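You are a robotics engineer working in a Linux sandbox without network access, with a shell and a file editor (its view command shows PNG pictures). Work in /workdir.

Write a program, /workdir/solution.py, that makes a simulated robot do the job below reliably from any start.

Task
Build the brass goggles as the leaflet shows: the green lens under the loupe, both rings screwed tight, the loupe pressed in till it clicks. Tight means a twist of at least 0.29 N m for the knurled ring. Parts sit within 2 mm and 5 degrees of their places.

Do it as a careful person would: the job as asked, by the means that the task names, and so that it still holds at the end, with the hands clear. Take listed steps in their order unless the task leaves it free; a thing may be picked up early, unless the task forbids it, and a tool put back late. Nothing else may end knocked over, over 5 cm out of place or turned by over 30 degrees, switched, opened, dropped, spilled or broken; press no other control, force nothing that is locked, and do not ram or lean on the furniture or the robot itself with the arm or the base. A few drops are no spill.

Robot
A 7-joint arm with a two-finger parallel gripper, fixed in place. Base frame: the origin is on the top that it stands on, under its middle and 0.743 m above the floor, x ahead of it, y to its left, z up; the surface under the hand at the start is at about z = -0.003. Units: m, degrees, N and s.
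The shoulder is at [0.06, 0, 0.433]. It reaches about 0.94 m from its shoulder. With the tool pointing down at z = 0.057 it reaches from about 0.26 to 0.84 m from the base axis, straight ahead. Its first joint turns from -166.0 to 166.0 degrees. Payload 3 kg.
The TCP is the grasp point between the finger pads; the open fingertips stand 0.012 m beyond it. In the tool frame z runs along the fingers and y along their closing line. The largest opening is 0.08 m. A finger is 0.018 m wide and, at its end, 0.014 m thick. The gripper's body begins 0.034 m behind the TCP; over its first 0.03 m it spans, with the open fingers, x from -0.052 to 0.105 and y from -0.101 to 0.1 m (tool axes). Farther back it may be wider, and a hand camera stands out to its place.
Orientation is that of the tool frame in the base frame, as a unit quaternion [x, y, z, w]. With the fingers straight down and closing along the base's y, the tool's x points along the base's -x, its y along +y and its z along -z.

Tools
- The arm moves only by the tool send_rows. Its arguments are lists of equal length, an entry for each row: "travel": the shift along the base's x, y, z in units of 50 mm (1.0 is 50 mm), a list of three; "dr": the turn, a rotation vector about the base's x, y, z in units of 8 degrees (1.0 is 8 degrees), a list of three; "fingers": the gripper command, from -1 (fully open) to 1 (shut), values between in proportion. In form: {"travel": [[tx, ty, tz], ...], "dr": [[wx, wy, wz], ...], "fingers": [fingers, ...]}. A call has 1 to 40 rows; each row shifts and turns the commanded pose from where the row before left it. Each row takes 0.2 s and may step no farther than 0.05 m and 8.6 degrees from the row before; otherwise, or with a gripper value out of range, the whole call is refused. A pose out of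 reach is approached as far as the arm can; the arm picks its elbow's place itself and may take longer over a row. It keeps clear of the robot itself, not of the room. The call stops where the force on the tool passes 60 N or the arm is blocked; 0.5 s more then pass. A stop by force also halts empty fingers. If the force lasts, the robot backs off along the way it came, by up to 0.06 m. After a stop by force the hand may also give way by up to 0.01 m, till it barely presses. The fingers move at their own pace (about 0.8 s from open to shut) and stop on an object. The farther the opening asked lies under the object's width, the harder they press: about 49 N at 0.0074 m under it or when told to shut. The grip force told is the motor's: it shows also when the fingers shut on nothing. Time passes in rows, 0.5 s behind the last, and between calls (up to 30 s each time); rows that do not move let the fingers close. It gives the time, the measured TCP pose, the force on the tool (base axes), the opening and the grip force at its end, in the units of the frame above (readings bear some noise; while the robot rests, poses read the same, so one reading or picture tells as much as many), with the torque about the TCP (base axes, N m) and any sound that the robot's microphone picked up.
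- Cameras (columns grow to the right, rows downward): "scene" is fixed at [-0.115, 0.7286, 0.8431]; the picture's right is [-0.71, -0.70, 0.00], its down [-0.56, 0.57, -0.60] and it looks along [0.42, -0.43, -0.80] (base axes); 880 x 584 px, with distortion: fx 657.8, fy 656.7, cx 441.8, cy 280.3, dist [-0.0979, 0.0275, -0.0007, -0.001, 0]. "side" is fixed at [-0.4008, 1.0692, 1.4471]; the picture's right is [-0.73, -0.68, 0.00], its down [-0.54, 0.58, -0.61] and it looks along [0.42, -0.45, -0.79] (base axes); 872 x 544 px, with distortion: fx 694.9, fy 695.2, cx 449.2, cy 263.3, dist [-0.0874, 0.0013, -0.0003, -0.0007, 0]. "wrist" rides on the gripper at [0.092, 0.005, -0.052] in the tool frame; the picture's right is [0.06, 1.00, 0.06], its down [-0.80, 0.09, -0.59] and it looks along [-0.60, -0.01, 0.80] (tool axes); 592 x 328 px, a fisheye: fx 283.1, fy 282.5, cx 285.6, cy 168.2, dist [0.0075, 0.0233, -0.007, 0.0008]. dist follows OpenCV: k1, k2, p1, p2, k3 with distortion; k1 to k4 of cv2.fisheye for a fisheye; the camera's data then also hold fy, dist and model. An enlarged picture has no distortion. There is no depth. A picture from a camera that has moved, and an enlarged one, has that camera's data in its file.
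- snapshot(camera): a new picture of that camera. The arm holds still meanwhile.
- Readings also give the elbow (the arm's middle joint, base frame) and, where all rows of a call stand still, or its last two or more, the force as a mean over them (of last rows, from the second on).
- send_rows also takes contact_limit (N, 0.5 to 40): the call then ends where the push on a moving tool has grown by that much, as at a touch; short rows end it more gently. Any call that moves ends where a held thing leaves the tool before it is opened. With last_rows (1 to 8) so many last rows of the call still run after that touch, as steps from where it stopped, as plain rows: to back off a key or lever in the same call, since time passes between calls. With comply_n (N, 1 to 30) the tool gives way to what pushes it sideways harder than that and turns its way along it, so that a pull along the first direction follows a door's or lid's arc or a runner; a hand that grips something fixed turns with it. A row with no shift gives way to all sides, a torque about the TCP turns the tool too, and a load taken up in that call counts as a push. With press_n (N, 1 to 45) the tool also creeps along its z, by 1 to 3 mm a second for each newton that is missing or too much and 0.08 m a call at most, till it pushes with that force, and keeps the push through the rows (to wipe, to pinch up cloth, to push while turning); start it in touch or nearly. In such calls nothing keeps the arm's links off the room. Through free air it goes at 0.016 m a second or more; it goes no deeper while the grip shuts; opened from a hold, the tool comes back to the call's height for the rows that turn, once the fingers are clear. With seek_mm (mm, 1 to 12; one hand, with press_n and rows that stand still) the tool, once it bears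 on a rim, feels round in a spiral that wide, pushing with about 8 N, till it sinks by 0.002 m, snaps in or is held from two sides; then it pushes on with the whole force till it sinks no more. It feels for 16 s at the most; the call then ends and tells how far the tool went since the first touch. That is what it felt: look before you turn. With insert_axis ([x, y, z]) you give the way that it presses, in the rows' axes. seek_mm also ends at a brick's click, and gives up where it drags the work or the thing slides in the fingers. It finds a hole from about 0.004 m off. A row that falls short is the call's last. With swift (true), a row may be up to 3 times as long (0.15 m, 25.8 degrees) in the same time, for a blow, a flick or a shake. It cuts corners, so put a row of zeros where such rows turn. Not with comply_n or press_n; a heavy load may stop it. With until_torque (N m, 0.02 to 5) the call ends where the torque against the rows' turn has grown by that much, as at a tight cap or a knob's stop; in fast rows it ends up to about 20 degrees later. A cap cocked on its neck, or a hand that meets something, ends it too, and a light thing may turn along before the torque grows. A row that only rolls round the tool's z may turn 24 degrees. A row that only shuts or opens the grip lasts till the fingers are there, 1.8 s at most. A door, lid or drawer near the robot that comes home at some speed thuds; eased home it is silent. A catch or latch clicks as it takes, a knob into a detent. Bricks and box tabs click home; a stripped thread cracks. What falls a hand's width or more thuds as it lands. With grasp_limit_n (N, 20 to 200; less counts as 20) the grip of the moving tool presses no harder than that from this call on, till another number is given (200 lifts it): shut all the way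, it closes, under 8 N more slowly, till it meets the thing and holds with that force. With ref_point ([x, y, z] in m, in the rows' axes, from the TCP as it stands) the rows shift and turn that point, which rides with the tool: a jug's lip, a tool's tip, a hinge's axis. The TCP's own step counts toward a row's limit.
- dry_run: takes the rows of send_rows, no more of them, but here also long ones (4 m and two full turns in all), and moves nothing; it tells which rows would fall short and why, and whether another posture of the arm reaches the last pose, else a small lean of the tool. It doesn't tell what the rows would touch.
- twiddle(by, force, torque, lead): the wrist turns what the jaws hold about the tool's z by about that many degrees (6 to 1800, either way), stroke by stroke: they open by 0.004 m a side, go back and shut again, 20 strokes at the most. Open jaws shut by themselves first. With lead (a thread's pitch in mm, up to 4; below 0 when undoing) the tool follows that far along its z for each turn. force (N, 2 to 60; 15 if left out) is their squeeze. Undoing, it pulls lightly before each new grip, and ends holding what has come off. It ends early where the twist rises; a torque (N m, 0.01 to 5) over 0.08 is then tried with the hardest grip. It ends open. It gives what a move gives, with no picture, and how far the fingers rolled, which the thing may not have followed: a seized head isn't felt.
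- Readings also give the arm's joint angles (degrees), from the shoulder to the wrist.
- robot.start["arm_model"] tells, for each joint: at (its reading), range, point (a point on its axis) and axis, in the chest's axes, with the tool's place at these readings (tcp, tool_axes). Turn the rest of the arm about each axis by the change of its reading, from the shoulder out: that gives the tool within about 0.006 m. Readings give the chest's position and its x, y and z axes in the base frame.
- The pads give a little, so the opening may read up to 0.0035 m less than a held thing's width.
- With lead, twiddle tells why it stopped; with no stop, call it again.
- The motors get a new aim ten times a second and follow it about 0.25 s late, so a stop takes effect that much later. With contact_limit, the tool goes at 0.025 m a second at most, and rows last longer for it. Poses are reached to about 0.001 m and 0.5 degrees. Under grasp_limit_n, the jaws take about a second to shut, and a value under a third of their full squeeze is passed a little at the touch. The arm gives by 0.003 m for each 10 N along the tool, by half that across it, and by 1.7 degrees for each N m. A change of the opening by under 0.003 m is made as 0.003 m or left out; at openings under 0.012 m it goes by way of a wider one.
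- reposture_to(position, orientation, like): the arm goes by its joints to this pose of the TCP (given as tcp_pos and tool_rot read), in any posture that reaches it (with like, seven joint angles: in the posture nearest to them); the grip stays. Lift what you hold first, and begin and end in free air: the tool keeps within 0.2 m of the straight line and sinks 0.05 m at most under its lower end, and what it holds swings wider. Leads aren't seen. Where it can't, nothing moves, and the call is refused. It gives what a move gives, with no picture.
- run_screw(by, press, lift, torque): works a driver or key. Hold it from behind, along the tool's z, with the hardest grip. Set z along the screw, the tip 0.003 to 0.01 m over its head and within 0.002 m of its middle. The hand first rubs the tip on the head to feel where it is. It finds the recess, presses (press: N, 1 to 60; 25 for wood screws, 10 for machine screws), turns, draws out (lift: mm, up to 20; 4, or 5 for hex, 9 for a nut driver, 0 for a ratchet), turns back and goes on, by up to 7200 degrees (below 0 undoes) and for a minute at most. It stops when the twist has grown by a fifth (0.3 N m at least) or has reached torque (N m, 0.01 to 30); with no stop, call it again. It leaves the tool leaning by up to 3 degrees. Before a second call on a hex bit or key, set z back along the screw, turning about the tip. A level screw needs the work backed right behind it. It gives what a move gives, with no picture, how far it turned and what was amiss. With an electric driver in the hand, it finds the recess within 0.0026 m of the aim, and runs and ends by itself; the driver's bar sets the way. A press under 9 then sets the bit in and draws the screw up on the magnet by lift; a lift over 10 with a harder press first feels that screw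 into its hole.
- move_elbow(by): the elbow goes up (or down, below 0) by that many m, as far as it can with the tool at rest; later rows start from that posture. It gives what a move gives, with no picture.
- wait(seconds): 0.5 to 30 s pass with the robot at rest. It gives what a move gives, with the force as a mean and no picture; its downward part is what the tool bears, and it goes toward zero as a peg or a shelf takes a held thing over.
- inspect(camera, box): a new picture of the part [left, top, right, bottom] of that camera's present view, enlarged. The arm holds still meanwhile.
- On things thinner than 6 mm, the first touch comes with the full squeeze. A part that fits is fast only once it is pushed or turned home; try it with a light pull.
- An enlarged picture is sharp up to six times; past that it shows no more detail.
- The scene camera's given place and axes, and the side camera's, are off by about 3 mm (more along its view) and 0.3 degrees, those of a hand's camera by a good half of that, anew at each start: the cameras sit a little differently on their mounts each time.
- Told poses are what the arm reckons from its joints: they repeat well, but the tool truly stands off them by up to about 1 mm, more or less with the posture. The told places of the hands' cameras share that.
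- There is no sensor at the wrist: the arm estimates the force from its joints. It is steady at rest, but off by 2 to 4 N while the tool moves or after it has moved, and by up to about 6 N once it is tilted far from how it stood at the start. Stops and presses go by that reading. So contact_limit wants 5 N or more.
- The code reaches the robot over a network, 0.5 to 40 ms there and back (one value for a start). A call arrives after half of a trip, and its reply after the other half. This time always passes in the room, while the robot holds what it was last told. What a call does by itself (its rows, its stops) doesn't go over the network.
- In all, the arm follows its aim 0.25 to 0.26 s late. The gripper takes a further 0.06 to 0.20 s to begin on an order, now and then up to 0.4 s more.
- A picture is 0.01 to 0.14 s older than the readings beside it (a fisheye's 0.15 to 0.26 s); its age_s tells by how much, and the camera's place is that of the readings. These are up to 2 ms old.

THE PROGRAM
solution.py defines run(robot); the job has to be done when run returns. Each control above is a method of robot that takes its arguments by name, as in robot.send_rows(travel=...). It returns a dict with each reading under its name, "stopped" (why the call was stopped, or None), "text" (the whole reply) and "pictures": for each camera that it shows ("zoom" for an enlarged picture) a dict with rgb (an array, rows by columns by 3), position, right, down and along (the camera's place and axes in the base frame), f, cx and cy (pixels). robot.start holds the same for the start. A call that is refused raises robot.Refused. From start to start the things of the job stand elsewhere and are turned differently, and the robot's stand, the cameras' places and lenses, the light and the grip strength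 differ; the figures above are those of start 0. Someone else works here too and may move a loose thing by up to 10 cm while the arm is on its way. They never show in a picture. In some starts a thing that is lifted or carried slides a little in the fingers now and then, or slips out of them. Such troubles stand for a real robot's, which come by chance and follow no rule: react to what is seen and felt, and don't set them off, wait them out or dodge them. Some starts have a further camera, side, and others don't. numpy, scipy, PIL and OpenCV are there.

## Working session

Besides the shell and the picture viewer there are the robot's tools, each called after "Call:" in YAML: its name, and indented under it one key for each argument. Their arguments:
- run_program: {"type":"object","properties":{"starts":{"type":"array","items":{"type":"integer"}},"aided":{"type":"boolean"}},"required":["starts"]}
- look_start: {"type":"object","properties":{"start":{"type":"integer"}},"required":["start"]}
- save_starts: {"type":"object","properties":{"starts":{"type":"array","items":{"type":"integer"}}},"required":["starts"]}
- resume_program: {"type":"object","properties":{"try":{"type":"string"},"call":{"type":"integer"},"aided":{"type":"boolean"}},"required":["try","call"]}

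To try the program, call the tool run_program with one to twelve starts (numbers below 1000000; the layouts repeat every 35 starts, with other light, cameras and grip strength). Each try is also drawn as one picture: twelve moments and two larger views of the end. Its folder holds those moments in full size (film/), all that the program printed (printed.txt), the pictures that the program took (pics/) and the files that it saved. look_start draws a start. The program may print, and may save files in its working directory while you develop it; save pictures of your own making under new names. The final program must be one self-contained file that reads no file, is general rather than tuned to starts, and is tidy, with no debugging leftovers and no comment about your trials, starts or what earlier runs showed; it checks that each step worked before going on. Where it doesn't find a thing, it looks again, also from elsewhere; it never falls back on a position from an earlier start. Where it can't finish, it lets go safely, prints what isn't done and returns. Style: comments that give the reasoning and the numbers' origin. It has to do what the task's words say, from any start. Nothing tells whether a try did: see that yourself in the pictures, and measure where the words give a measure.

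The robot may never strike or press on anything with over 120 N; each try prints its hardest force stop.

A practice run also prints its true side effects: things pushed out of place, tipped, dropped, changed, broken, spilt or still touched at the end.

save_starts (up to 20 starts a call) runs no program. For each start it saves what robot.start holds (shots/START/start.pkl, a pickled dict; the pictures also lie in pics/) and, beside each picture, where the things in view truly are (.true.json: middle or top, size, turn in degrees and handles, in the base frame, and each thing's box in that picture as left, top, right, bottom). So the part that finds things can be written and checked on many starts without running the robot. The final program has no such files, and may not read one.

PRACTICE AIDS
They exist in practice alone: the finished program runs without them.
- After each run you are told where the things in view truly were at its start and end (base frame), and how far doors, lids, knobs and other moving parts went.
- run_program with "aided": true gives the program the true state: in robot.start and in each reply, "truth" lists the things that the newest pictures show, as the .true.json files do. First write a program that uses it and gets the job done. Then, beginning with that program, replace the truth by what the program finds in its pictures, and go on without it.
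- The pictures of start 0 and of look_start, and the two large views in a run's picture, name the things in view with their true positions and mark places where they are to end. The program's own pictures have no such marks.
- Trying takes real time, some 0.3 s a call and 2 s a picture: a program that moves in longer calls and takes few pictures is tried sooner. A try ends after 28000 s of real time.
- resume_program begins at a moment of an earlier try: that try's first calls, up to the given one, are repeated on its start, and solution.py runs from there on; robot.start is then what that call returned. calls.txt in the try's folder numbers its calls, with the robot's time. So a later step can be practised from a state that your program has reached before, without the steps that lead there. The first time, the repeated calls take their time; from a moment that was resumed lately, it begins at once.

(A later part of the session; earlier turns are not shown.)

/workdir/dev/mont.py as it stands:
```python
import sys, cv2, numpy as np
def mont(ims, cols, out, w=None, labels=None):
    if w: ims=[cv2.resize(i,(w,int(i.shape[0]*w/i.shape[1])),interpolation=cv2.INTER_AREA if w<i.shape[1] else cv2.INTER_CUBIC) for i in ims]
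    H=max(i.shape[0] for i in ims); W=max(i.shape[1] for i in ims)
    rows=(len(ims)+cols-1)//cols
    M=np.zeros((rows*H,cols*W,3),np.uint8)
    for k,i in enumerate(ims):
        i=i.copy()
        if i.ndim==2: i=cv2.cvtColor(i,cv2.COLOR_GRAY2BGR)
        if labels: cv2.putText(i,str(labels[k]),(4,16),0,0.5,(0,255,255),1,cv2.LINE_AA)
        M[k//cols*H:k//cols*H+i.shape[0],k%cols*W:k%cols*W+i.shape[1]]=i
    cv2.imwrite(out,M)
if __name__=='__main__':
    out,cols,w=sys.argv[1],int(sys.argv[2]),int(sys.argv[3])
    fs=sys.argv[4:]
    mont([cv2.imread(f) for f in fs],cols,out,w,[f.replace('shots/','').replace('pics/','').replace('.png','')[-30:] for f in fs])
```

```bash
cd /workdir; python3 dev/sum.py 014 | cut -c1-400; grep -n -A40 "STEP screw_on second" runs/014_start7/out.txt | cut -c1-260 | head -70
```

```text
014_start1  44s
014_start2  293s
014_start3 Stopped because the hand finds no room there. Not done: put a guard over th 465s 
   @160 the hand finds no room there 
   @162 the hand finds no room there 
   @164 the hand finds no room there 
   @166 the hand finds no room there 
   @168 the hand finds no room there 
   @170 the hand finds no room there 
   @172 the hand finds no room there 
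   @174 the hand finds no room there
014_start7 Stopped because the second ring does not go into its seat. Not done: screw  1671s tw1027 T0.87 @247 second ring False [-0.4 -1.2 -1.5] tilt1.8 tw490! #48=0.14(knurled) #50=0.14(knurled) 
   @308 the second ring does not sit right 
   @375 the second ring does not go into its seat #64=0.47(knurled) 
   @398 the hand finds no room there 
   @398 the hand finds no room there 
   @398 the hand finds no room there #65=0.35(knurled) #66=0.40(knurled) #67=0.06(knurled) 
   @467 the second ring is nowhere to be seen #68=0.44(knurled) #69=0.27(knurled) 
   @491 the hand finds no room there 
   @491 the hand finds no room there 
   @491 the hand finds no room there #70=0.51(knurled) #71=0.38(knurled) #72=0.07(knurled) 
   @560 the second ring is nowhere to be seen #73=0.45(knurled) #74=0.35(knurled) 
   @584 the hand finds no room there 
   @584 the hand finds no room there 
   @584 the hand finds no room there #75=0.52(knurled) #76=0.38(knurled) #77=0.07(knurled) 
   @653 the second ring is nowhere to be seen #78=0.44(knurled) #79=0.37(knurled) 
   @677 the hand finds no room there 
   @677 the hand finds no room there 
   @677 the hand finds no room there #80=0.60(knurled) 
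   @780 the second ring does not go into its seat 
   @853 the second ring does not go into its seat #106=0.57(knurled) 
   @926 the second ring does not go into its seat
014_start12 OK 1040s 
   @102 the fingers missed the green lens tw913 T0.67 @303 second ring False [ 1. 0.3 -2. ] tilt0.6 tw820! 
   @357 the second ring is not tight tw49 @391 second ring False [-0.6 0.4 -1.3] tilt0.5 T0.69 snap@457(9.9) @464 loupe False [-1.3 -1. 0.6] tilt0.6
014_start25 Stopped because the first ring is nowhere to be seen. Not done: screw a rin 1056s 
   @172 the fingers met something on their way to the loupe 
   @278 the part slipped out of the fingers #40=0.39(knurled) #41=0.35(knurled) #42=0.16(knurled) 
   @373 the first ring is nowhere to be seen #43=0.36(knurled) #44=0.37(knurled) #45=0.15(knurled) 
   @465 the first ring is nowhere to be seen #46=0.40(knurled) #47=0.15(knurled) #48=0.32(knurled) #49=0.14(knurled) 
   @565 the first ring is nowhere to be seen #50=0.42(knurled) #51=0.14(knurled) #52=0.35(knurled) #53=0.15(knurled) 
   @665 the first ring is nowhere to be seen #54=0.31(knurled) #55=0.11(knurled) #56=0.36(knurled) #57=0.22(knurled) 
   @768 the first ring is nowhere to be seen #58=0.33(knurled) #59=0.06(knurled) #60=0.35(knurled) #61=0.14(knurled) 
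   @872 the first ring is nowhere to be seen #62=0.33(knurled) #63=0.10(knurled) #64=0.42(knurled) #65=0.14(knurled) 
   @974 the first ring is nowhere to be seen
014_start31  74s
014_start33  36s
170: 503 224 STEP screw_on second ring 1
171- 503 224 STEP mount second ring 1
172- 504 224 weigh 672 ok 160 best 3.2 tilt 0 q [ 51  43   0 115   0  21  37] 0.7s
173- 506 227 FIT#39 0.83 knurled ring [416.3 460.8  -5.9] tilt0.1 yaw0.3 d [0.  0.6 0.8] r [ 0.  -0.1  0. ] s0.929
174- 506 228 send t432 [0. 0. 0.]  p [415.6 460.4  74.5] F [-0.1, 1.2, -0.3] Tz 0.01 w56.9/0 
175- 507 229 send t434 [  0.    0.6 -56.1] {'contact_limit': 7} p [416.2 460.9  17.8] F [0.5, -1.2, 0.5] Tz 0.02 w56.9/0 
176- 508 230 send t436 [ 0.   0.  -8.1] {'contact_limit': 7} p [416.5 461.   10.2] F [0.0, -1.0, 0.1] Tz 0.07 w56.9/0 
177- 509 231 send t438 [0. 0. 0.] {'grasp_limit_n': 35} p [416.5 461.   10.1] F [0.1, -1.1, 0.2] Tz 0.06 w47.3/33 
178- 510 232 send t439 [-0.1 -0.  40. ]  p [417.  460.6  50. ] F [-0.4, -0.2, 0.7] Tz -0.05 w47.3/33 
179- 512 234 FIT#40 0.86 knurled ring [417.3 460.8  33.1] tilt0.5 yaw0.6 d [ 0.3  0.1 -1.2] r [-0.1 -0.5 -0. ] s0.929
180- 512 234 weigh 144 ok 144 best 1.8 tilt 1 q [ 60  44   7 111 -13  25 -89] 0.5s
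181- 515 235 repo t445   p [281.6 559.5  79.1] F [1.0, 0.9, 0.1] Tz -0.07 w47.3/33 
182- 517 237 FIT#41 0.92 goggle frame [281.9 523.9  -5.1] tilt0.0 yaw-88.2 d [-0.1  0.1  0. ] r [ 0.   0.  -0.1] s0.929
183- 518 239 FIT#42 0.83 knurled ring [281.7 559.3  63.2] tilt0.2 yaw152.0 d [1.  0.  0.8] r [-0.  -0.2 -0. ] s0.929
184- 519 240 send t449 [ -0.8   0.3 -19.4] {'contact_limit': 7} p [281.1 559.5  60. ] F [0.6, -1.2, -0.6] Tz -0.02 w47.3/33 
185- 522 241 send t451 [  0.    0.  -15.1] {'contact_limit': 9} p [280.3 559.7  44.6] F [-1.4, -3.6, 2.9] Tz -0.05 w47.3/33 
186- 523 242 send t452 [0. 0. 0.]  p [280.3 559.7  44.6] F [-0.7, -0.7, 0.8] Tz -0.06 w57.3/0 
187- 523 243 send t454 [ 0.  0. 50.]  p [280.8 560.1  95.1] F [0.3, -0.1, 1.2] Tz -0.05 w57.3/0 
188- 524 244 send t455 [0. 0. 0.]  p [280.9 560.1  95. ] F [0.0, -0.2, 1.4] Tz -0.05 w80.0/0 
189- 524 244 weigh 288 ok 160 best 0.2 tilt 5 q [ 59  40   8 112  -1  28 -96] 0.5s
190- 526 247 FIT#43 0.93 goggle frame [282.2 524.3  -5.2] tilt0.0 yaw-87.6 d [ 0.4  0.4 -0.1] r [0.  0.  0.7] s0.929
191- 527 247 FIT#44 0.81 knurled ring [279.5 559.8  28. ] tilt1.8 yaw152.0 d [-0.4  0.5 -0.5] r [ 0.3  1.7 -0. ] s0.929
192- 527 247 AT second ring False [-0.4 -1.2 -1.5] tilt1.8
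193- 527 247 weigh 288 ok 160 best 0.1 tilt 5 q [ 59  40   8 112  -1  28 -96] 0.5s
194- 530 250 weigh 288 ok 160 best 0.8 tilt 5 q [ 59  40   7 113 -19  23  52] 0.5s
195- 533 253 weigh 288 ok 160 best 2.0 tilt 5 q [  46   42   21  110  -28   36 -182] 0.5s
196- 536 256 FIT#45 0.83 goggle frame [282.2 524.1  -4.9] tilt0.0 yaw-87.6 d [ 0.  -0.2  0.3] r [ 0.  0. -0.] s0.929
197- 541 256 FIT#46 0.73 knurled ring [280.8 559.3  29.2] tilt0.3 yaw152.0 d [ 1.  -0.4  1.2] r [-0.6 -1.7  0. ] s0.929
198- 541 256 AT second ring True [ 0.1  0.  -0.5] tilt0.3
199- 541 256 weigh 36 ok 36 best 0.8 tilt 0 q [  45   46   21  110  -32   29 -179] 0.2s
200- 543 258 send t482 [0. 0. 0.]  p [281.  559.5  84.9] F [-0.1, -1.0, 0.7] Tz 0.02 w55.0/0 
201- 544 259 send t484 [  0.   0. -40.] {'contact_limit': 7, 'grasp_limit_n': 200} p [281.  559.9  45.1] F [-1.5, -1.4, 1.7] Tz -0.09 w55.0/0 
202- 611 260 twid t544  {'by': 1260, 'force': 20, 'torque': 0.3, 'lead': np.float64(1.3933013139171735)} p [279.9 559.7  45.9] F [-0.1, 0.7, 0.8] Tz -0.03 w0.5/0 {'stopped': 'the grip shut on nothing', 'fingers rolled': 490.0, 'strokes': 3}
203- 612 261 send t546 [0. 0. 0.]  p [279.9 559.7  45.8] F [-0.2, 0.7, 1.2] Tz -0.04 w55.3/0 
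204- 612 262 send t547 [0. 0. 0.]  p [280.3 559.7  46. ] F [2.4, -0.6, 1.7] Tz -0.06 w55.3/0 
205- 613 263 send t549 [0. 0. 0.]  p [280.3 559.8  46.1] F [2.1, -0.6, 1.1] Tz -0.06 w0.0/24 
206- 613 264 send t549 [0. 0. 0.]  p [280.4 559.7  45.9] F [1.4, -0.5, -0.4] Tz -0.08 w0.0/25 
207- 613 265 send t550 [0. 0. 0.]  p [280.6 559.4  45.7] F [0.7, 1.0, 0.1] Tz 0.02 w0.0/24 
208- 614 266 send t551 [0. 0. 0.]  p [280.5 559.5  45.6] F [-0.2, 0.1, 0.1] Tz -0.05 w0.0/24 
209- 614 267 send t552 [0. 0. 0.]  p [280.5 559.5  45.6] F [-0.5, 0.1, 0.6] Tz -0.06 w0.0/25 
210- 614 268 send t552 [0. 0. 0.]  p [280.4 559.4  46. ] F [0.7, -1.1, 0.4] Tz -0.07 w0.0/25 
--
250: 652 310 STEP screw_on second ring 1
251- 653 310 weigh 288 ok 155 best 0.4 tilt 5 q [ 78  22  -3 127  -6  28  66] 0.5s
252- 655 313 weigh 288 ok 147 best 1.1 tilt 5 q [ 62  27  -2 116  10  35 -98] 0.5s
253- 659 316 weigh 288 ok 144 best 1.7 tilt 5 q [  58   42   12   90  -11   53 -179] 1.0s
254- 661 319 SEARCH knurled ring 0.44[210 564   9] 0.41[211 635   9] 0.29[194 645   5]
255- 662 319 weigh 288 ok 160 best 0.4 tilt 5 q [  57   43   16  113  -25   31 -177] 0.5s
256- 664 322 weigh 288 ok 160 best 0.7 tilt 5 q [ 58  44  15 115 -16  20 -50] 0.5s
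257- 669 325 FIT#51 0.74 knurled ring [211.7 564.8  16.6] tilt0.1 yaw2.3 d [ 1.4  0.4 15.5] r [ 0.1 -0.1  1.2] s0.929
258- 669 325 STEP mount second ring 1
259- 670 325 weigh 672 ok 160 best 2.9 tilt 0 q [ 61  40  11 115 -18  25 -49] 1.4s
260- 673 328 FIT#52 0.81 knurled ring [210.6 566.   15.3] tilt1.6 yaw2.2 d [-1.1  0.9 -1.3] r [ 1.5  0.4 -0. ] s0.929
261- 674 329 send t639 [0. 0. 0.]  p [211.6 564.4  97. ] F [-0.6, -0.2, -0.2] Tz -0.1 w56.8/0 
262- 675 330 send t642 [ -1.    1.  -58.2] {'contact_limit': 7} p [210.5 565.7  39.3] F [-0.6, 0.0, 0.4] Tz 0.01 w56.8/0 
263- 675 331 send t643 [ 0.   0.  -8.1] {'contact_limit': 7} p [210.4 565.8  31.3] F [0.4, -0.7, 1.2] Tz 0.02 w56.8/0 
264- 678 332 send t645 [0. 0. 0.] {'grasp_limit_n': 35} p [210.4 565.8  31.3] F [0.4, -0.3, 1.5] Tz 0.03 w47.5/33 
265- 681 333 send t647 [ 0.2 -1.1 40. ]  p [210.4 564.7  71.2] F [-1.0, -1.0, -2.0] Tz -0.13 w47.5/33 
266- 683 335 FIT#53 0.83 knurled ring [211.4 563.9  55.9] tilt0.2 yaw2.3 d [ 1.  -0.8  0.4] r [-1.8 -0.2 -0. ] s0.929
267- 684 335 weigh 144 ok 144 best 1.5 tilt 0 q [  58   44    9  111  -15   24 -108] 0.5s
268- 692 336 repo t650   p [279.7 559.3  78. ] F [1.1, -0.8, -1.9] Tz -0.07 w47.5/33 
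269- 696 338 FIT#54 0.24 goggle frame [282.8 523.   -4.2] tilt0.0 yaw-87.7 d [ 0.5 -1.2  0.7] r [ 0.   0.  -0.1] s0.929
270- 703 340 FIT#55 0.79 knurled ring [280.7 559.8  62.9] tilt0.1 yaw52.1 d [-0.1  0.7  0.2] r [-0.   0.2 -0. ] s0.929
271- 708 341 send t657 [  0.  -0. -19.] {'contact_limit': 7} p [279.3 559.7  59.3] F [0.5, -0.2, 0.5] Tz -0.04 w47.5/33 
272- 712 342 send t660 [  0.    0.  -15.1] {'contact_limit': 9} p [279.1 559.   50. ] F [0.3, -1.4, -0.2] Tz 0.02 w47.5/33 {'stopped': "stopped in row 10: TOUCH
273- 715 343 send t661 [ 0.6  0.6 28.2]  p [280.2 560.2  77.9] F [0.7, -1.6, -1.1] Tz -0.17 w47.5/32 
274- 715 343 weigh 144 ok 144 best 1.2 tilt 0 q [  58   45    9  111  -15   24 -108] 0.5s
275- 717 344 repo t662   p [279.4 559.5  78.2] F [0.6, -0.7, -1.4] Tz -0.12 w47.5/33 
276- 721 346 FIT#56 0.24 goggle frame [282.1 523.1  -4.9] tilt0.0 yaw-88.5 d [-0.2 -1.  -0. ] r [ 0.   0.  -0.9] s0.929
277- 726 348 FIT#57 0.81 knurled ring [280.7 560.   62.9] tilt0.0 yaw52.4 d [0.2 0.8 0.1] r [-0.  0.  0.] s0.929
```

View /workdir/runs/014_start7/film.png

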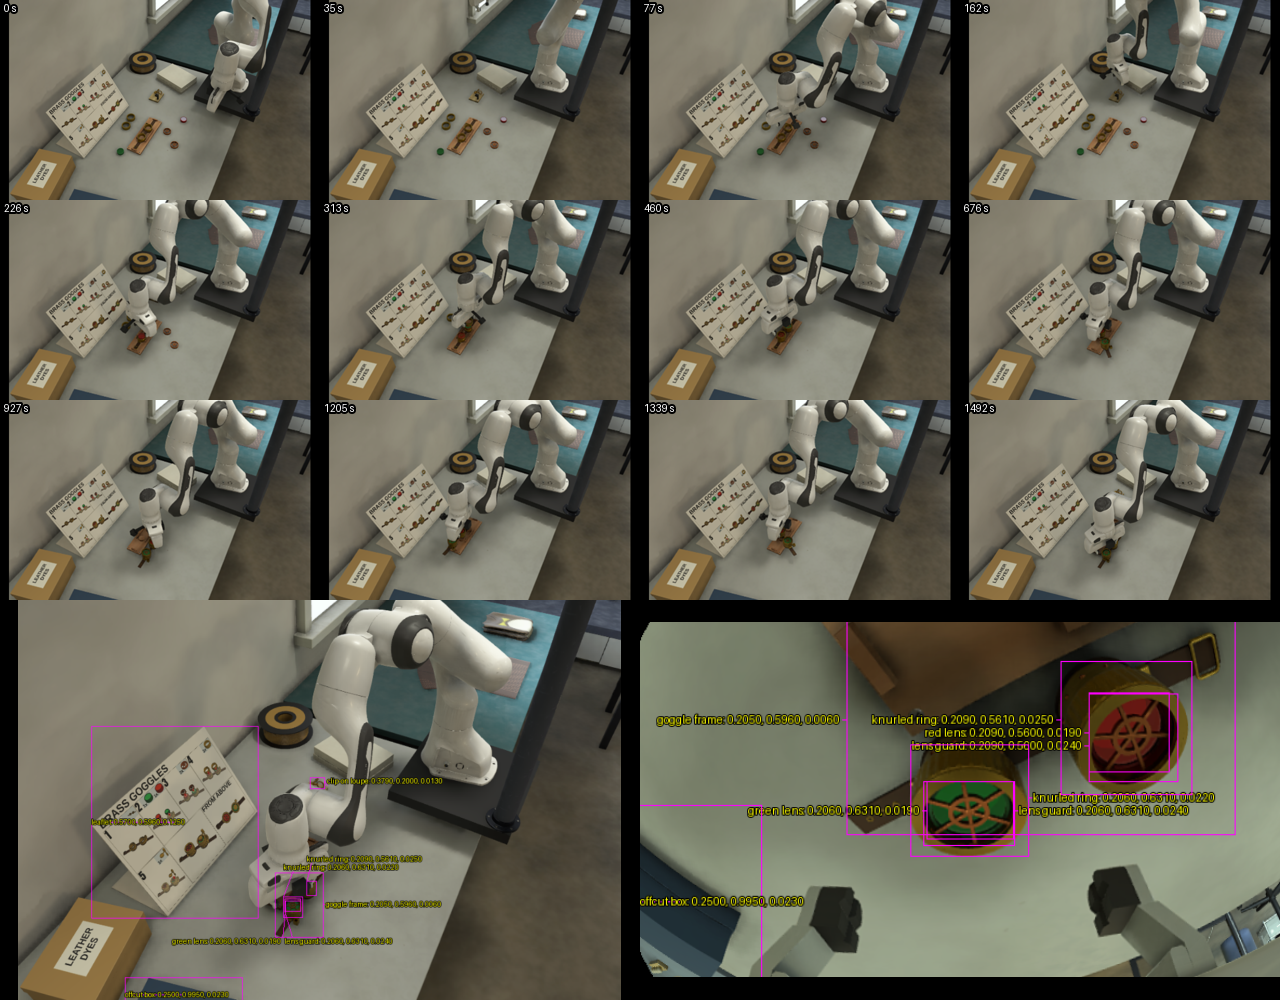

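```bash
cd /workdir && grep -h -B2 -A14 " twid " runs/014_start12/out.txt | cut -c1-330 | sed "s/np.float64//"; echo; grep -h -m1 -B2 -A14 " twid " runs/014_start7/out.txt | cut -c1-330
```

```text
 524 248 send t413 [0. 0. 0.]  p [352.8  87.3  89.1] F [0.8, 1.1, 0.9] Tz -0.02 w56.4/0 
 524 249 send t416 [  0.   0. -40.] {'contact_limit': 7, 'grasp_limit_n': 200} p [353.   87.9  48.9] F [0.3, 0.7, 1.3] Tz 0.0 w56.4/0 
 607 250 twid t481  {'by': 1260, 'force': 20, 'torque': 0.3, 'lead': (1.4164603533026443)} p [351.6  88.3  45.2] F [-0.2, 0.7, -0.3] Tz -0.01 w72.9/0 {'stopped': 'the twist at the wrist rose to the torque asked for', 'fingers rolled': 913.0, 'strokes': 7}
 608 251 send t482 [0. 0. 0.]  p [351.6  88.3  45.1] F [-0.3, 0.6, 0.0] Tz -0.01 w56.1/0 
 608 252 send t483 [0. 0. 0.]  p [351.7  88.3  44.8] F [-0.2, 0.4, 0.4] Tz 0.0 w56.1/0 
 611 253 send t485 [0. 0. 0.]  p [351.8  88.2  44.8] F [-0.1, 0.1, 0.6] Tz -0.02 w48.0/36 
 612 254 send t486 [0. 0. 0.]  p [351.5  88.1  44.9] F [-0.5, -0.3, 0.6] Tz 0.2 w48.0/36 
 614 255 send t486 [0. 0. 0.]  p [351.5  88.1  44.9] F [-0.7, 0.0, 0.2] Tz 0.33 w48.0/36 
 615 256 send t487 [0. 0. 0.]  p [351.6  88.1  44.9] F [-0.9, -0.4, -0.5] Tz 0.4 w48.0/36 
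 616 257 send t488 [0. 0. 0.]  p [351.6  88.1  44.9] F [-1.2, -0.8, 1.0] Tz 0.4 w48.0/36 
 618 258 send t488 [0. 0. 0.]  p [351.6  88.2  44.9] F [-0.7, -0.7, 0.3] Tz 0.46 w48.0/36 
 619 259 send t489 [0. 0. 0.]  p [351.6  88.1  44.9] F [-1.1, 0.2, 0.5] Tz 0.52 w48.0/37 
 621 260 send t490 [0. 0. 0.]  p [351.7  88.2  44.9] F [-1.0, -0.2, 0.6] Tz 0.43 w48.3/36 
 622 261 send t491 [0. 0. 0.]  p [351.8  88.4  44.9] F [-0.2, 0.6, 0.2] Tz 0.47 w48.3/36 
 624 262 send t491 [0. 0. 0.]  p [351.7  88.4  45. ] F [-0.2, 0.3, 0.2] Tz 0.37 w48.3/36 
 625 263 send t492 [0. 0. 0.]  p [351.7  88.3  45. ] F [-0.3, -0.1, -0.4] Tz 0.33 w48.3/37 
 627 264 send t493 [0. 0. 0.]  p [351.7  88.3  45. ] F [-1.4, 0.1, 0.8] Tz 0.24 w48.0/36 
--
 692 314 send t567 [0. 0. 0.]  p [397.4 143.8  89.2] F [-1.1, 0.3, 0.3] Tz -0.09 w56.1/0 
 693 315 send t570 [ -0.  -0. -40.] {'contact_limit': 7, 'grasp_limit_n': 200} p [397.7 144.   49.8] F [-0.7, 0.0, -0.4] Tz 0.07 w56.1/0 
 780 316 twid t641  {'by': 1260, 'force': 20, 'torque': 0.3, 'lead': (1.4164603533026443)} p [396.5 142.9  46.9] F [-0.6, 0.4, -0.1] Tz -0.06 w80.1/0 {'fingers rolled': 820.0, 'strokes': 5}
 781 317 send t643 [0. 0. 0.]  p [396.5 142.9  46.9] F [-0.4, 0.3, -0.4] Tz -0.06 w56.1/0 
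 781 318 send t644 [0. 0. 0.]  p [396.5 143.3  46.8] F [0.4, 0.6, 0.9] Tz 0.03 w56.1/0 
 784 319 send t645 [0. 0. 0.]  p [396.6 143.1  46.8] F [0.5, 1.0, 0.6] Tz 0.04 w48.0/36 
 786 320 send t646 [0. 0. 0.]  p [396.5 143.3  46.8] F [0.4, 0.6, 0.6] Tz 0.06 w48.0/36 
 788 321 send t647 [0. 0. 0.]  p [396.5 143.4  46.8] F [-0.1, 0.1, 0.4] Tz 0.06 w48.0/36 
 789 322 send t648 [0. 0. 0.]  p [396.3 143.7  46.7] F [-0.3, 0.6, 0.7] Tz 0.05 w48.0/36 
 791 323 send t648 [0. 0. 0.]  p [396.4 143.8  46.7] F [-0.6, 0.4, 1.7] Tz 0.03 w48.0/36 
 793 324 send t649 [0. 0. 0.]  p [396.4 143.3  46.6] F [0.6, 0.1, 1.2] Tz 0.06 w48.0/36 
 794 325 send t650 [0. 0. 0.]  p [396.4 143.4  46.7] F [-0.3, 0.2, 1.4] Tz 0.12 w48.0/36 
 796 326 send t650 [0. 0. 0.]  p [396.8 143.4  46.7] F [-0.3, -0.2, 1.6] Tz 0.04 w48.0/36 
 798 327 send t651 [0. 0. 0.]  p [396.8 143.4  46.7] F [-1.2, 0.3, 3.5] Tz -0.02 w48.0/35 
 800 328 send t652 [0. 0. 0.]  p [396.9 143.1  46.8] F [-0.4, 0.5, -0.1] Tz -0.02 w48.0/36 
 801 329 send t652 [0. 0. 0.]  p [396.9 143.2  46.8] F [-0.7, 0.2, 0.0] Tz -0.01 w48.0/36 
 803 330 send t653 [0. 0. 0.]  p [396.5 143.3  46.8] F [-1.2, 1.0, 1.9] Tz -0.08 w48.0/36 
--
 851 361 send t684 [0. 0. 0.]  p [397.2 143.   85. ] F [-0.2, 0.5, 0.2] Tz -0.03 w56.1/0 
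 852 362 send t687 [  0.   0. -40.] {'contact_limit': 7, 'grasp_limit_n': 200} p [397.3 142.6  44.9] F [-0.5, 1.2, -0.5] Tz 0.05 w56.1/0 
 898 363 twid t725  {'by': 1260, 'force': 20, 'torque': 0.3, 'lead': (1.4164603533026443)} p [397.5 143.3  45.4] F [-0.7, 1.7, -0.3] Tz 0.07 w79.8/0 {'stopped': 'the twist at the wrist rose to the torque asked for', 'fingers rolled': 49.0, 'strokes': 2}
 898 364 send t726 [0. 0. 0.]  p [397.5 143.3  45.4] F [-0.5, 1.6, -0.3] Tz 0.07 w55.8/0 
 899 365 send t727 [0. 0. 0.]  p [397.4 143.3  45.2] F [-0.7, 1.1, -1.0] Tz 0.01 w55.8/0 
 902 366 send t728 [0. 0. 0.]  p [397.4 143.4  45.2] F [-0.8, 1.6, -1.0] Tz 0.05 w48.0/36 
 903 367 send t729 [0. 0. 0.]  p [397.4 143.3  45.2] F [-0.5, 0.3, -1.3] Tz 0.3 w48.0/36 
 905 368 send t730 [0. 0. 0.]  p [397.5 143.3  45.2] F [-0.3, 0.7, -0.6] Tz 0.52 w48.0/36 
 907 369 send t730 [0. 0. 0.]  p [397.5 143.3  45.2] F [-0.1, 0.3, -1.1] Tz 0.52 w48.0/36 
 909 370 send t731 [0. 0. 0.]  p [397.5 143.3  45.2] F [-0.4, 0.2, -0.7] Tz 0.6 w48.0/36 
 910 371 send t732 [0. 0. 0.]  p [397.6 143.3  45.2] F [-0.5, 0.1, -0.8] Tz 0.64 w48.0/36 
 912 372 send t733 [0. 0. 0.]  p [397.7 143.4  45.2] F [-0.1, 0.4, -0.7] Tz 0.63 w48.0/36 
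 914 373 send t733 [0. 0. 0.]  p [397.6 143.4  45.2] F [-0.5, -0.7, -0.4] Tz 0.54 w48.3/37 
 916 374 send t734 [0. 0. 0.]  p [397.6 143.4  45.2] F [-0.3, -1.1, -0.5] Tz 0.47 w48.3/36 
 917 375 send t735 [0. 0. 0.]  p [397.7 143.5  45.2] F [-0.1, -0.9, -0.5] Tz 0.46 w48.3/36 
 919 376 send t735 [0. 0. 0.]  p [397.8 143.4  45.2] F [-1.0, 0.0, 0.2] Tz 0.33 w48.3/36 
 921 377 send t736 [0. 0. 0.]  p [397.8 143.5  45.2] F [-0.5, -0.4, 0.3] Tz 0.34 w48.3/36 

 387 211 send t337 [0. 0. 0.]  p [283.4 488.4  84.5] F [0.4, -0.5, 1.3] Tz -0.05 w55.6/0 
 387 212 send t340 [ -0.  -0. -40.] {'contact_limit': 7, 'grasp_limit_n': 200} p [283.6 489.1  44.3] F [-0.2, 1.5, 2.3] Tz 0.06 w55.6/0 
 492 213 twid t414  {'by': 1260, 'force': 20, 'torque': 0.3, 'lead': np.float64(1.3933013139171735)} p [282.5 487.8  41.2] F [0.6, -0.9, 0.6] Tz 0.01 w71.6/0 {'stopped': 'the twist at the wrist rose to the torque asked for', 'fingers rolled': 1027.0, 'strokes': 8}
 493 214 send t415 [0. 0. 0.]  p [282.5 487.8  41.2] F [0.5, -0.7, 0.5] Tz 0.0 w55.6/0 
 493 215 send t416 [0. 0. 0.]  p [282.6 487.8  41.4] F [-0.2, -0.6, -0.5] Tz 0.0 w55.6/0 
 496 216 send t418 [0. 0. 0.]  p [282.7 487.6  41.3] F [-0.8, -0.6, -0.4] Tz 0.04 w47.5/33 
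 497 217 send t418 [0. 0. 0.]  p [282.6 487.5  41.3] F [1.1, -0.9, 0.9] Tz 0.25 w47.5/33 
 499 218 send t419 [0. 0. 0.]  p [282.6 487.5  41.3] F [0.5, -1.0, 0.3] Tz 0.87 w47.5/32 
 500 219 send t420 [0. 0. 0.]  p [282.6 487.5  41.3] F [0.6, -0.9, -0.2] Tz -0.05 w57.5/0 
 500 220 send t422 [ 0.  0. 50.]  p [282.8 487.3  91.2] F [-1.1, -1.1, 0.6] Tz -0.03 w57.5/0 
 501 221 send t423 [0. 0. 0.]  p [282.8 487.3  91.2] F [-1.3, -1.3, 0.5] Tz -0.03 w80.0/0 
 501 221 weigh 288 ok 160 best 0.1 tilt 5 q [ 61  34   2 127  -7  13  10] 0.5s
 503 224 FIT#37 0.85 goggle frame [281.9 523.7  -5.1] tilt0.0 yaw-88.1 d [ 0.4 -0.3  0.1] r [ 0.  0. -1.] s0.929
 503 224 FIT#38 0.84 knurled ring [283.4 489.1  24.6] tilt0.7 yaw-0.0 d [-0.1  0.2 -0.9] r [ 0.6 -0.3  0. ] s0.929
 503 224 AT first ring True [-0.7  0.3 -1.1] tilt0.7
 503 224 STEP screw_on second ring 1
 503 224 STEP mount second ring 1
```

```bash
cd /workdir; awk '$2>=92 && $2<=125' runs/014_start12/out.txt | cut -c1-250; echo; awk '$2>=163 && $2<=205' runs/014_start25/out.txt | cut -c1-250 | grep -v weigh
```

```text
 378  98 FIT#5 0.87 green lens [634.5 330.4  -1.3] tilt0.7 yaw-2.0 d [3.9 2.5 0.1] r [-0.6  0.4 -0. ] s0.944
 379  99 send t214 [0. 0. 0.]  p [631.5 317.7  82.8] F [0.4, 0.2, 0.6] Tz 0.04 w45.0/0 
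 380 100 send t216 [  3.1  10.4 -56.2] {'contact_limit': 7} p [634.5 328.2  27.3] F [0.2, 1.1, 0.2] Tz -0.12 w45.0/0 
 380 101 send t218 [-0.1  1.1 -8. ] {'contact_limit': 7} p [634.9 328.4  19.4] F [-0.1, 0.9, 1.2] Tz 0.03 w45.0/0 
 381 102 send t219 [0. 0. 0.] {'grasp_limit_n': 35} p [634.9 328.4  19.4] F [-0.1, 1.0, 1.0] Tz 0.02 w0.0/22 
 381 102 SETBACK the fingers missed the green lens
 381 103 send t220 [0. 0. 0.]  p [634.7 329.4  19.3] F [-0.2, 0.8, 0.4] Tz -0.05 w9.9/0 
 382 104 send t222 [ 0.  0. 50.]  p [634.4 328.6  69.2] F [0.2, 0.6, 1.6] Tz -0.12 w9.9/0 
 382 105 send t224 [0. 0. 0.]  p [634.5 328.7  69.2] F [0.5, 0.8, 1.9] Tz -0.12 w79.8/0 
 382 105 STEP mount green lens 0
 383 105 weigh 288 ok 148 best 0.6 tilt 5 q [ 53  38 -18  98   8  44  92] 0.5s
 385 108 weigh 288 ok 140 best 1.0 tilt 5 q [  30   37   -8   99   14   45 -106] 0.6s
 389 111 weigh 288 ok 134 best 2.7 tilt 20 q [ 35  23   0 139  27  -2 -22] 0.5s
 391 114 SEARCH green lens 0.85[590 246   5]
 391 114 weigh 288 ok 160 best 0.6 tilt 5 q [ 36  44  -9 114  21  17 -20] 0.5s
 394 117 weigh 288 ok 160 best 0.7 tilt 5 q [  30   42   -4  114   14   27 -150] 0.5s
 396 120 FIT#6 0.81 green lens [590.7 246.5  -0.9] tilt0.2 yaw-4.3 d [0.2 0.  0.9] r [ 0.2 -0.1  0.7] s0.944
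 397 120 weigh 672 ok 160 best 3.0 tilt 0 q [  31   42   -5  115   10   22 -127] 0.9s
 399 123 FIT#7 0.90 green lens [590.6 246.7  -0.9] tilt0.2 yaw-4.3 d [-0.   0.1 -0. ] r [0.  0.1 0. ] s0.944
 399 124 send t251 [0. 0. 0.]  p [590.7 246.4  84.8] F [-0.3, 0.7, 0.2] Tz -0.15 w45.0/0 
 400 125 send t254 [  0.1   0.3 -56.9] {'contact_limit': 7} p [590.3 246.4  27.7] F [1.0, 0.6, 0.8] Tz -0.03 w45.0/0 

 402 163 send t285 [0. 0. 0.]  p [513.3  93.1  97.1] F [1.5, -1.1, -0.7] Tz -0.02 w79.9/0 
 404 166 FIT#21 0.84 goggle frame [540.7 122.   -5.5] tilt0.0 yaw-132.5 d [ 0.2 -0.2 -0.5] r [0. 0. 0.] s1.070
 404 166 FIT#22 0.92 lens guard [513.5  92.6  34.8] tilt0.2 yaw-12.7 d [ 0.5  0.3 -0.7] r [-0.1 -0.   0. ] s1.070
 404 166 AT first guard True [-0.6 -0.2 -0.3] tilt0.2
 404 166 STEP mount second guard 1
 404 166 STEP stand_loupe
 410 169 FIT#23 0.78 loupe [273.8  18.3  -3.4] tilt72.6 yaw96.9 d [ 0.3  0.3 -1.5] r [ 1.1 -0.1  0.3] s1.070
 412 170 send t299 [0. 0. 0.]  p [355.8  30.   80.3] F [0.9, -1.1, -2.1] Tz -0.02 w22.0/0 
 413 171 send t302 [-19.8  -2.7 -54.6] {'contact_limit': 7} p [335.4  26.8  25.2] F [0.8, -1.0, -0.3] Tz 0.07 w22.0/0 
 414 172 send t303 [-2.9 -0.4 -7.6] {'contact_limit': 7} p [334.2  27.3  21.3] F [0.6, -0.4, 0.2] Tz 0.01 w22.0/0 {'stopped': "stopped in row 5: TOUCH
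 414 172 SETBACK the fingers met something on their way to the loupe
 414 173 send t304 [0. 0. 0.]  p [334.2  27.3  21.3] F [0.5, -0.3, 0.1] Tz 0.0 w22.0/0 
 415 174 send t306 [ 0.  0. 50.]  p [332.9  26.8  71.4] F [2.0, -0.3, -1.5] Tz -0.13 w22.0/0 
 416 175 send t307 [0. 0. 0.]  p [332.9  26.8  71.4] F [2.0, -0.2, -1.5] Tz -0.14 w79.9/0 
 416 175 STEP mount second guard 1
 426 186 SEARCH loupe 0.43[312  25   3] 0.26[317  25   5] 0.26[493 137  -4] 0.25[323  50   2]
 440 195 FIT#24 0.68 loupe [273.2  18.1  -2. ] tilt72.9 yaw96.4 d [-2.9 -1.9  6.2] r [-9.6 10.9 -2.1] s1.070
 440 195 STEP stand_loupe
 446 198 FIT#25 0.95 loupe [273.4  18.   -2. ] tilt72.5 yaw96.3 d [ 0.2 -0.2  0.2] r [ 0.3 -0.3 -0. ] s1.070
 447 199 send t352 [0. 0. 0.]  p [332.6  26.5  86.9] F [0.2, -0.4, -1.0] Tz -0.07 w22.0/0 
 448 200 send t355 [ -2.6  -0.5 -56.6] {'contact_limit': 7} p [330.2  25.8  30.6] F [1.5, -0.3, -0.7] Tz 0.08 w22.0/0 
 449 201 send t357 [-0.4 -0.1 -8.1] {'contact_limit': 7} p [329.5  26.   22.6] F [1.6, -1.3, -1.2] Tz 0.07 w22.0/0 
 450 202 send t358 [0. 0. 0.] {'grasp_limit_n': 200} p [329.5  26.   22.5] F [1.7, -1.4, -1.2] Tz 0.08 w12.2/68 
 451 203 send t360 [ 0.  0. 40.]  p [329.6  25.6  62.9] F [1.7, -1.2, -1.8] Tz -0.11 w12.2/68 
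 452 205 FIT#26 0.85 loupe [273.5  18.1  38.9] tilt72.4 yaw96.2 d [-0.1  0.1  0.4] r [-0.2 -0.  -0. ] s1.070
```

```bash
cd /workdir && awk '$2>=266 && $2<=375' runs/014_start25/out.txt | cut -c1-330 | grep -v weigh; ls runs/014_start25/f04[0-2]*; python3 dev/mont.py my/a.jpg 3 420 runs/014_start25/f039_0.jpg runs/014_start25/f040_*.jpg runs/014_start25/f041_*.jpg
```

```text
 506 267 FIT#36 0.85 goggle frame [540.5 121.5  -5.4] tilt0.0 yaw-132.5 d [ 0.5 -0.3 -0.2] r [0. 0. 0.] s1.070
 506 267 FIT#37 0.94 lens guard [568.1 152.2  34.8] tilt0.2 yaw107.7 d [ 0.2  0.1 -0.7] r [-0.1 -0.2  0. ] s1.070
 506 267 AT second guard True [-0.6 -0.3 -0.5] tilt0.2
 506 267 STEP screw_on first ring 0
 506 267 STEP mount first ring 0
 510 270 FIT#38 0.89 knurled ring [714.2 119.8  -5.8] tilt0.2 yaw-0.8 d [ 2.7  1.5 -1.1] r [0.  0.2 0. ] s1.070
 510 271 send t447 [0. 0. 0.]  p [711.7 118.1  76.2] F [0.6, -1.4, -1.3] Tz 0.02 w64.4/0 
 511 272 send t450 [  2.7   1.5 -57.9] {'contact_limit': 7} p [713.9 119.9  18.4] F [0.3, -1.3, 0.0] Tz 0.21 w64.4/0 
 512 273 send t451 [ 0.   0.  -8.1] {'contact_limit': 7} p [713.8 120.1  10.7] F [1.6, -1.1, -0.1] Tz 0.27 w64.4/0 
 513 274 send t453 [0. 0. 0.] {'grasp_limit_n': 35} p [713.9 120.2  10.8] F [1.6, -1.1, 0.0] Tz 0.26 w54.4/31 
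 514 275 send t454 [ 0.1 -0.  40. ]  p [714.1 120.3  50.1] F [1.0, -0.7, -0.7] Tz -0.07 w54.4/30 
 515 277 FIT#39 0.84 knurled ring [714.5 120.2  34.7] tilt0.2 yaw-0.7 d [ 0.5 -0.1  0.9] r [ 0.  -0.1 -0. ] s1.070
 517 278 repo t457   p [714.3 119.3 110.4] F [1.3, -0.9, -1.2] Tz -0.09 w40.0/0 {'stopped': 'the held thing left the tool
 517 278 SETBACK the part slipped out of the fingers
 518 280 repo t459   p [714.4 119.7  40.5] F [0.8, -0.1, -0.5] Tz 0.06 w0.0/36 
 519 281 send t461 [  0.   0. -30.] {'contact_limit': 7} p [715.2 119.9  27.5] F [0.5, -0.2, 1.2] Tz 0.1 w0.0/36 {'stopped': "stopped in row 8: TOUCH
 520 282 send t462 [0. 0. 0.]  p [714.5 119.9  27.5] F [0.5, 0.0, -0.1] Tz 0.11 w10.1/0 
 520 283 send t464 [ 0.  0. 50.]  p [714.1 120.3  76.9] F [0.4, 0.7, -2.1] Tz -0.02 w10.1/0 
 521 284 send t466 [0. 0. 0.]  p [714.3 120.4  77.2] F [0.7, 0.3, -2.2] Tz -0.03 w79.9/0 
 521 284 STEP screw_on first ring 0
 528 293 SEARCH knurled ring 0.67[696  88   3] 0.30[549 209   3] 0.26[498  20   2] 0.18[620 195   6]
 535 299 FIT#40 0.39 knurled ring [695.1  90.7  -5.7] tilt2.3 yaw2.8 d [-0.9  1.6  1. ] r [ 2.2  0.8 -1.1] s1.070
 567 354 SEARCH knurled ring 0.74[690  88   6] 0.38[ 456 -466    6] 0.30[475  28   3] 0.27[620 189   4]
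 575 361 FIT#41 0.35 knurled ring [697.2  89.9  -6.8] tilt3.8 yaw2.8 d [ 6.6  0.6 -3.4] r [ 3.5  1.4 -0.2] s1.070
 584 373 FIT#42 0.16 knurled ring [ 447.2 -461.8    1. ] tilt10.4 yaw5.0 d [-7.7  3.7  4.1] r [ 7.   7.7 -1.3] s1.070
 584 373 SETBACK the first ring is nowhere to be seen
 584 374 send t567 [0. 0. 0.]  p [ 447.8 -427.8  103.6] F [1.3, -1.1, -0.9] Tz -0.02 w79.9/0 
 585 375 send t568 [0. 0. 0.]  p [ 447.8 -427.8  103.6] F [1.2, -1.1, -0.8] Tz -0.03 w79.9/0 
 585 375 STEP screw_on first ring 0
runs/014_start25/f040_0.jpg
runs/014_start25/f040_1.jpg
runs/014_start25/f041_0.jpg
runs/014_start25/f041_1.jpg
runs/014_start25/f042_0.jpg
runs/014_start25/f042_1.jpg
```

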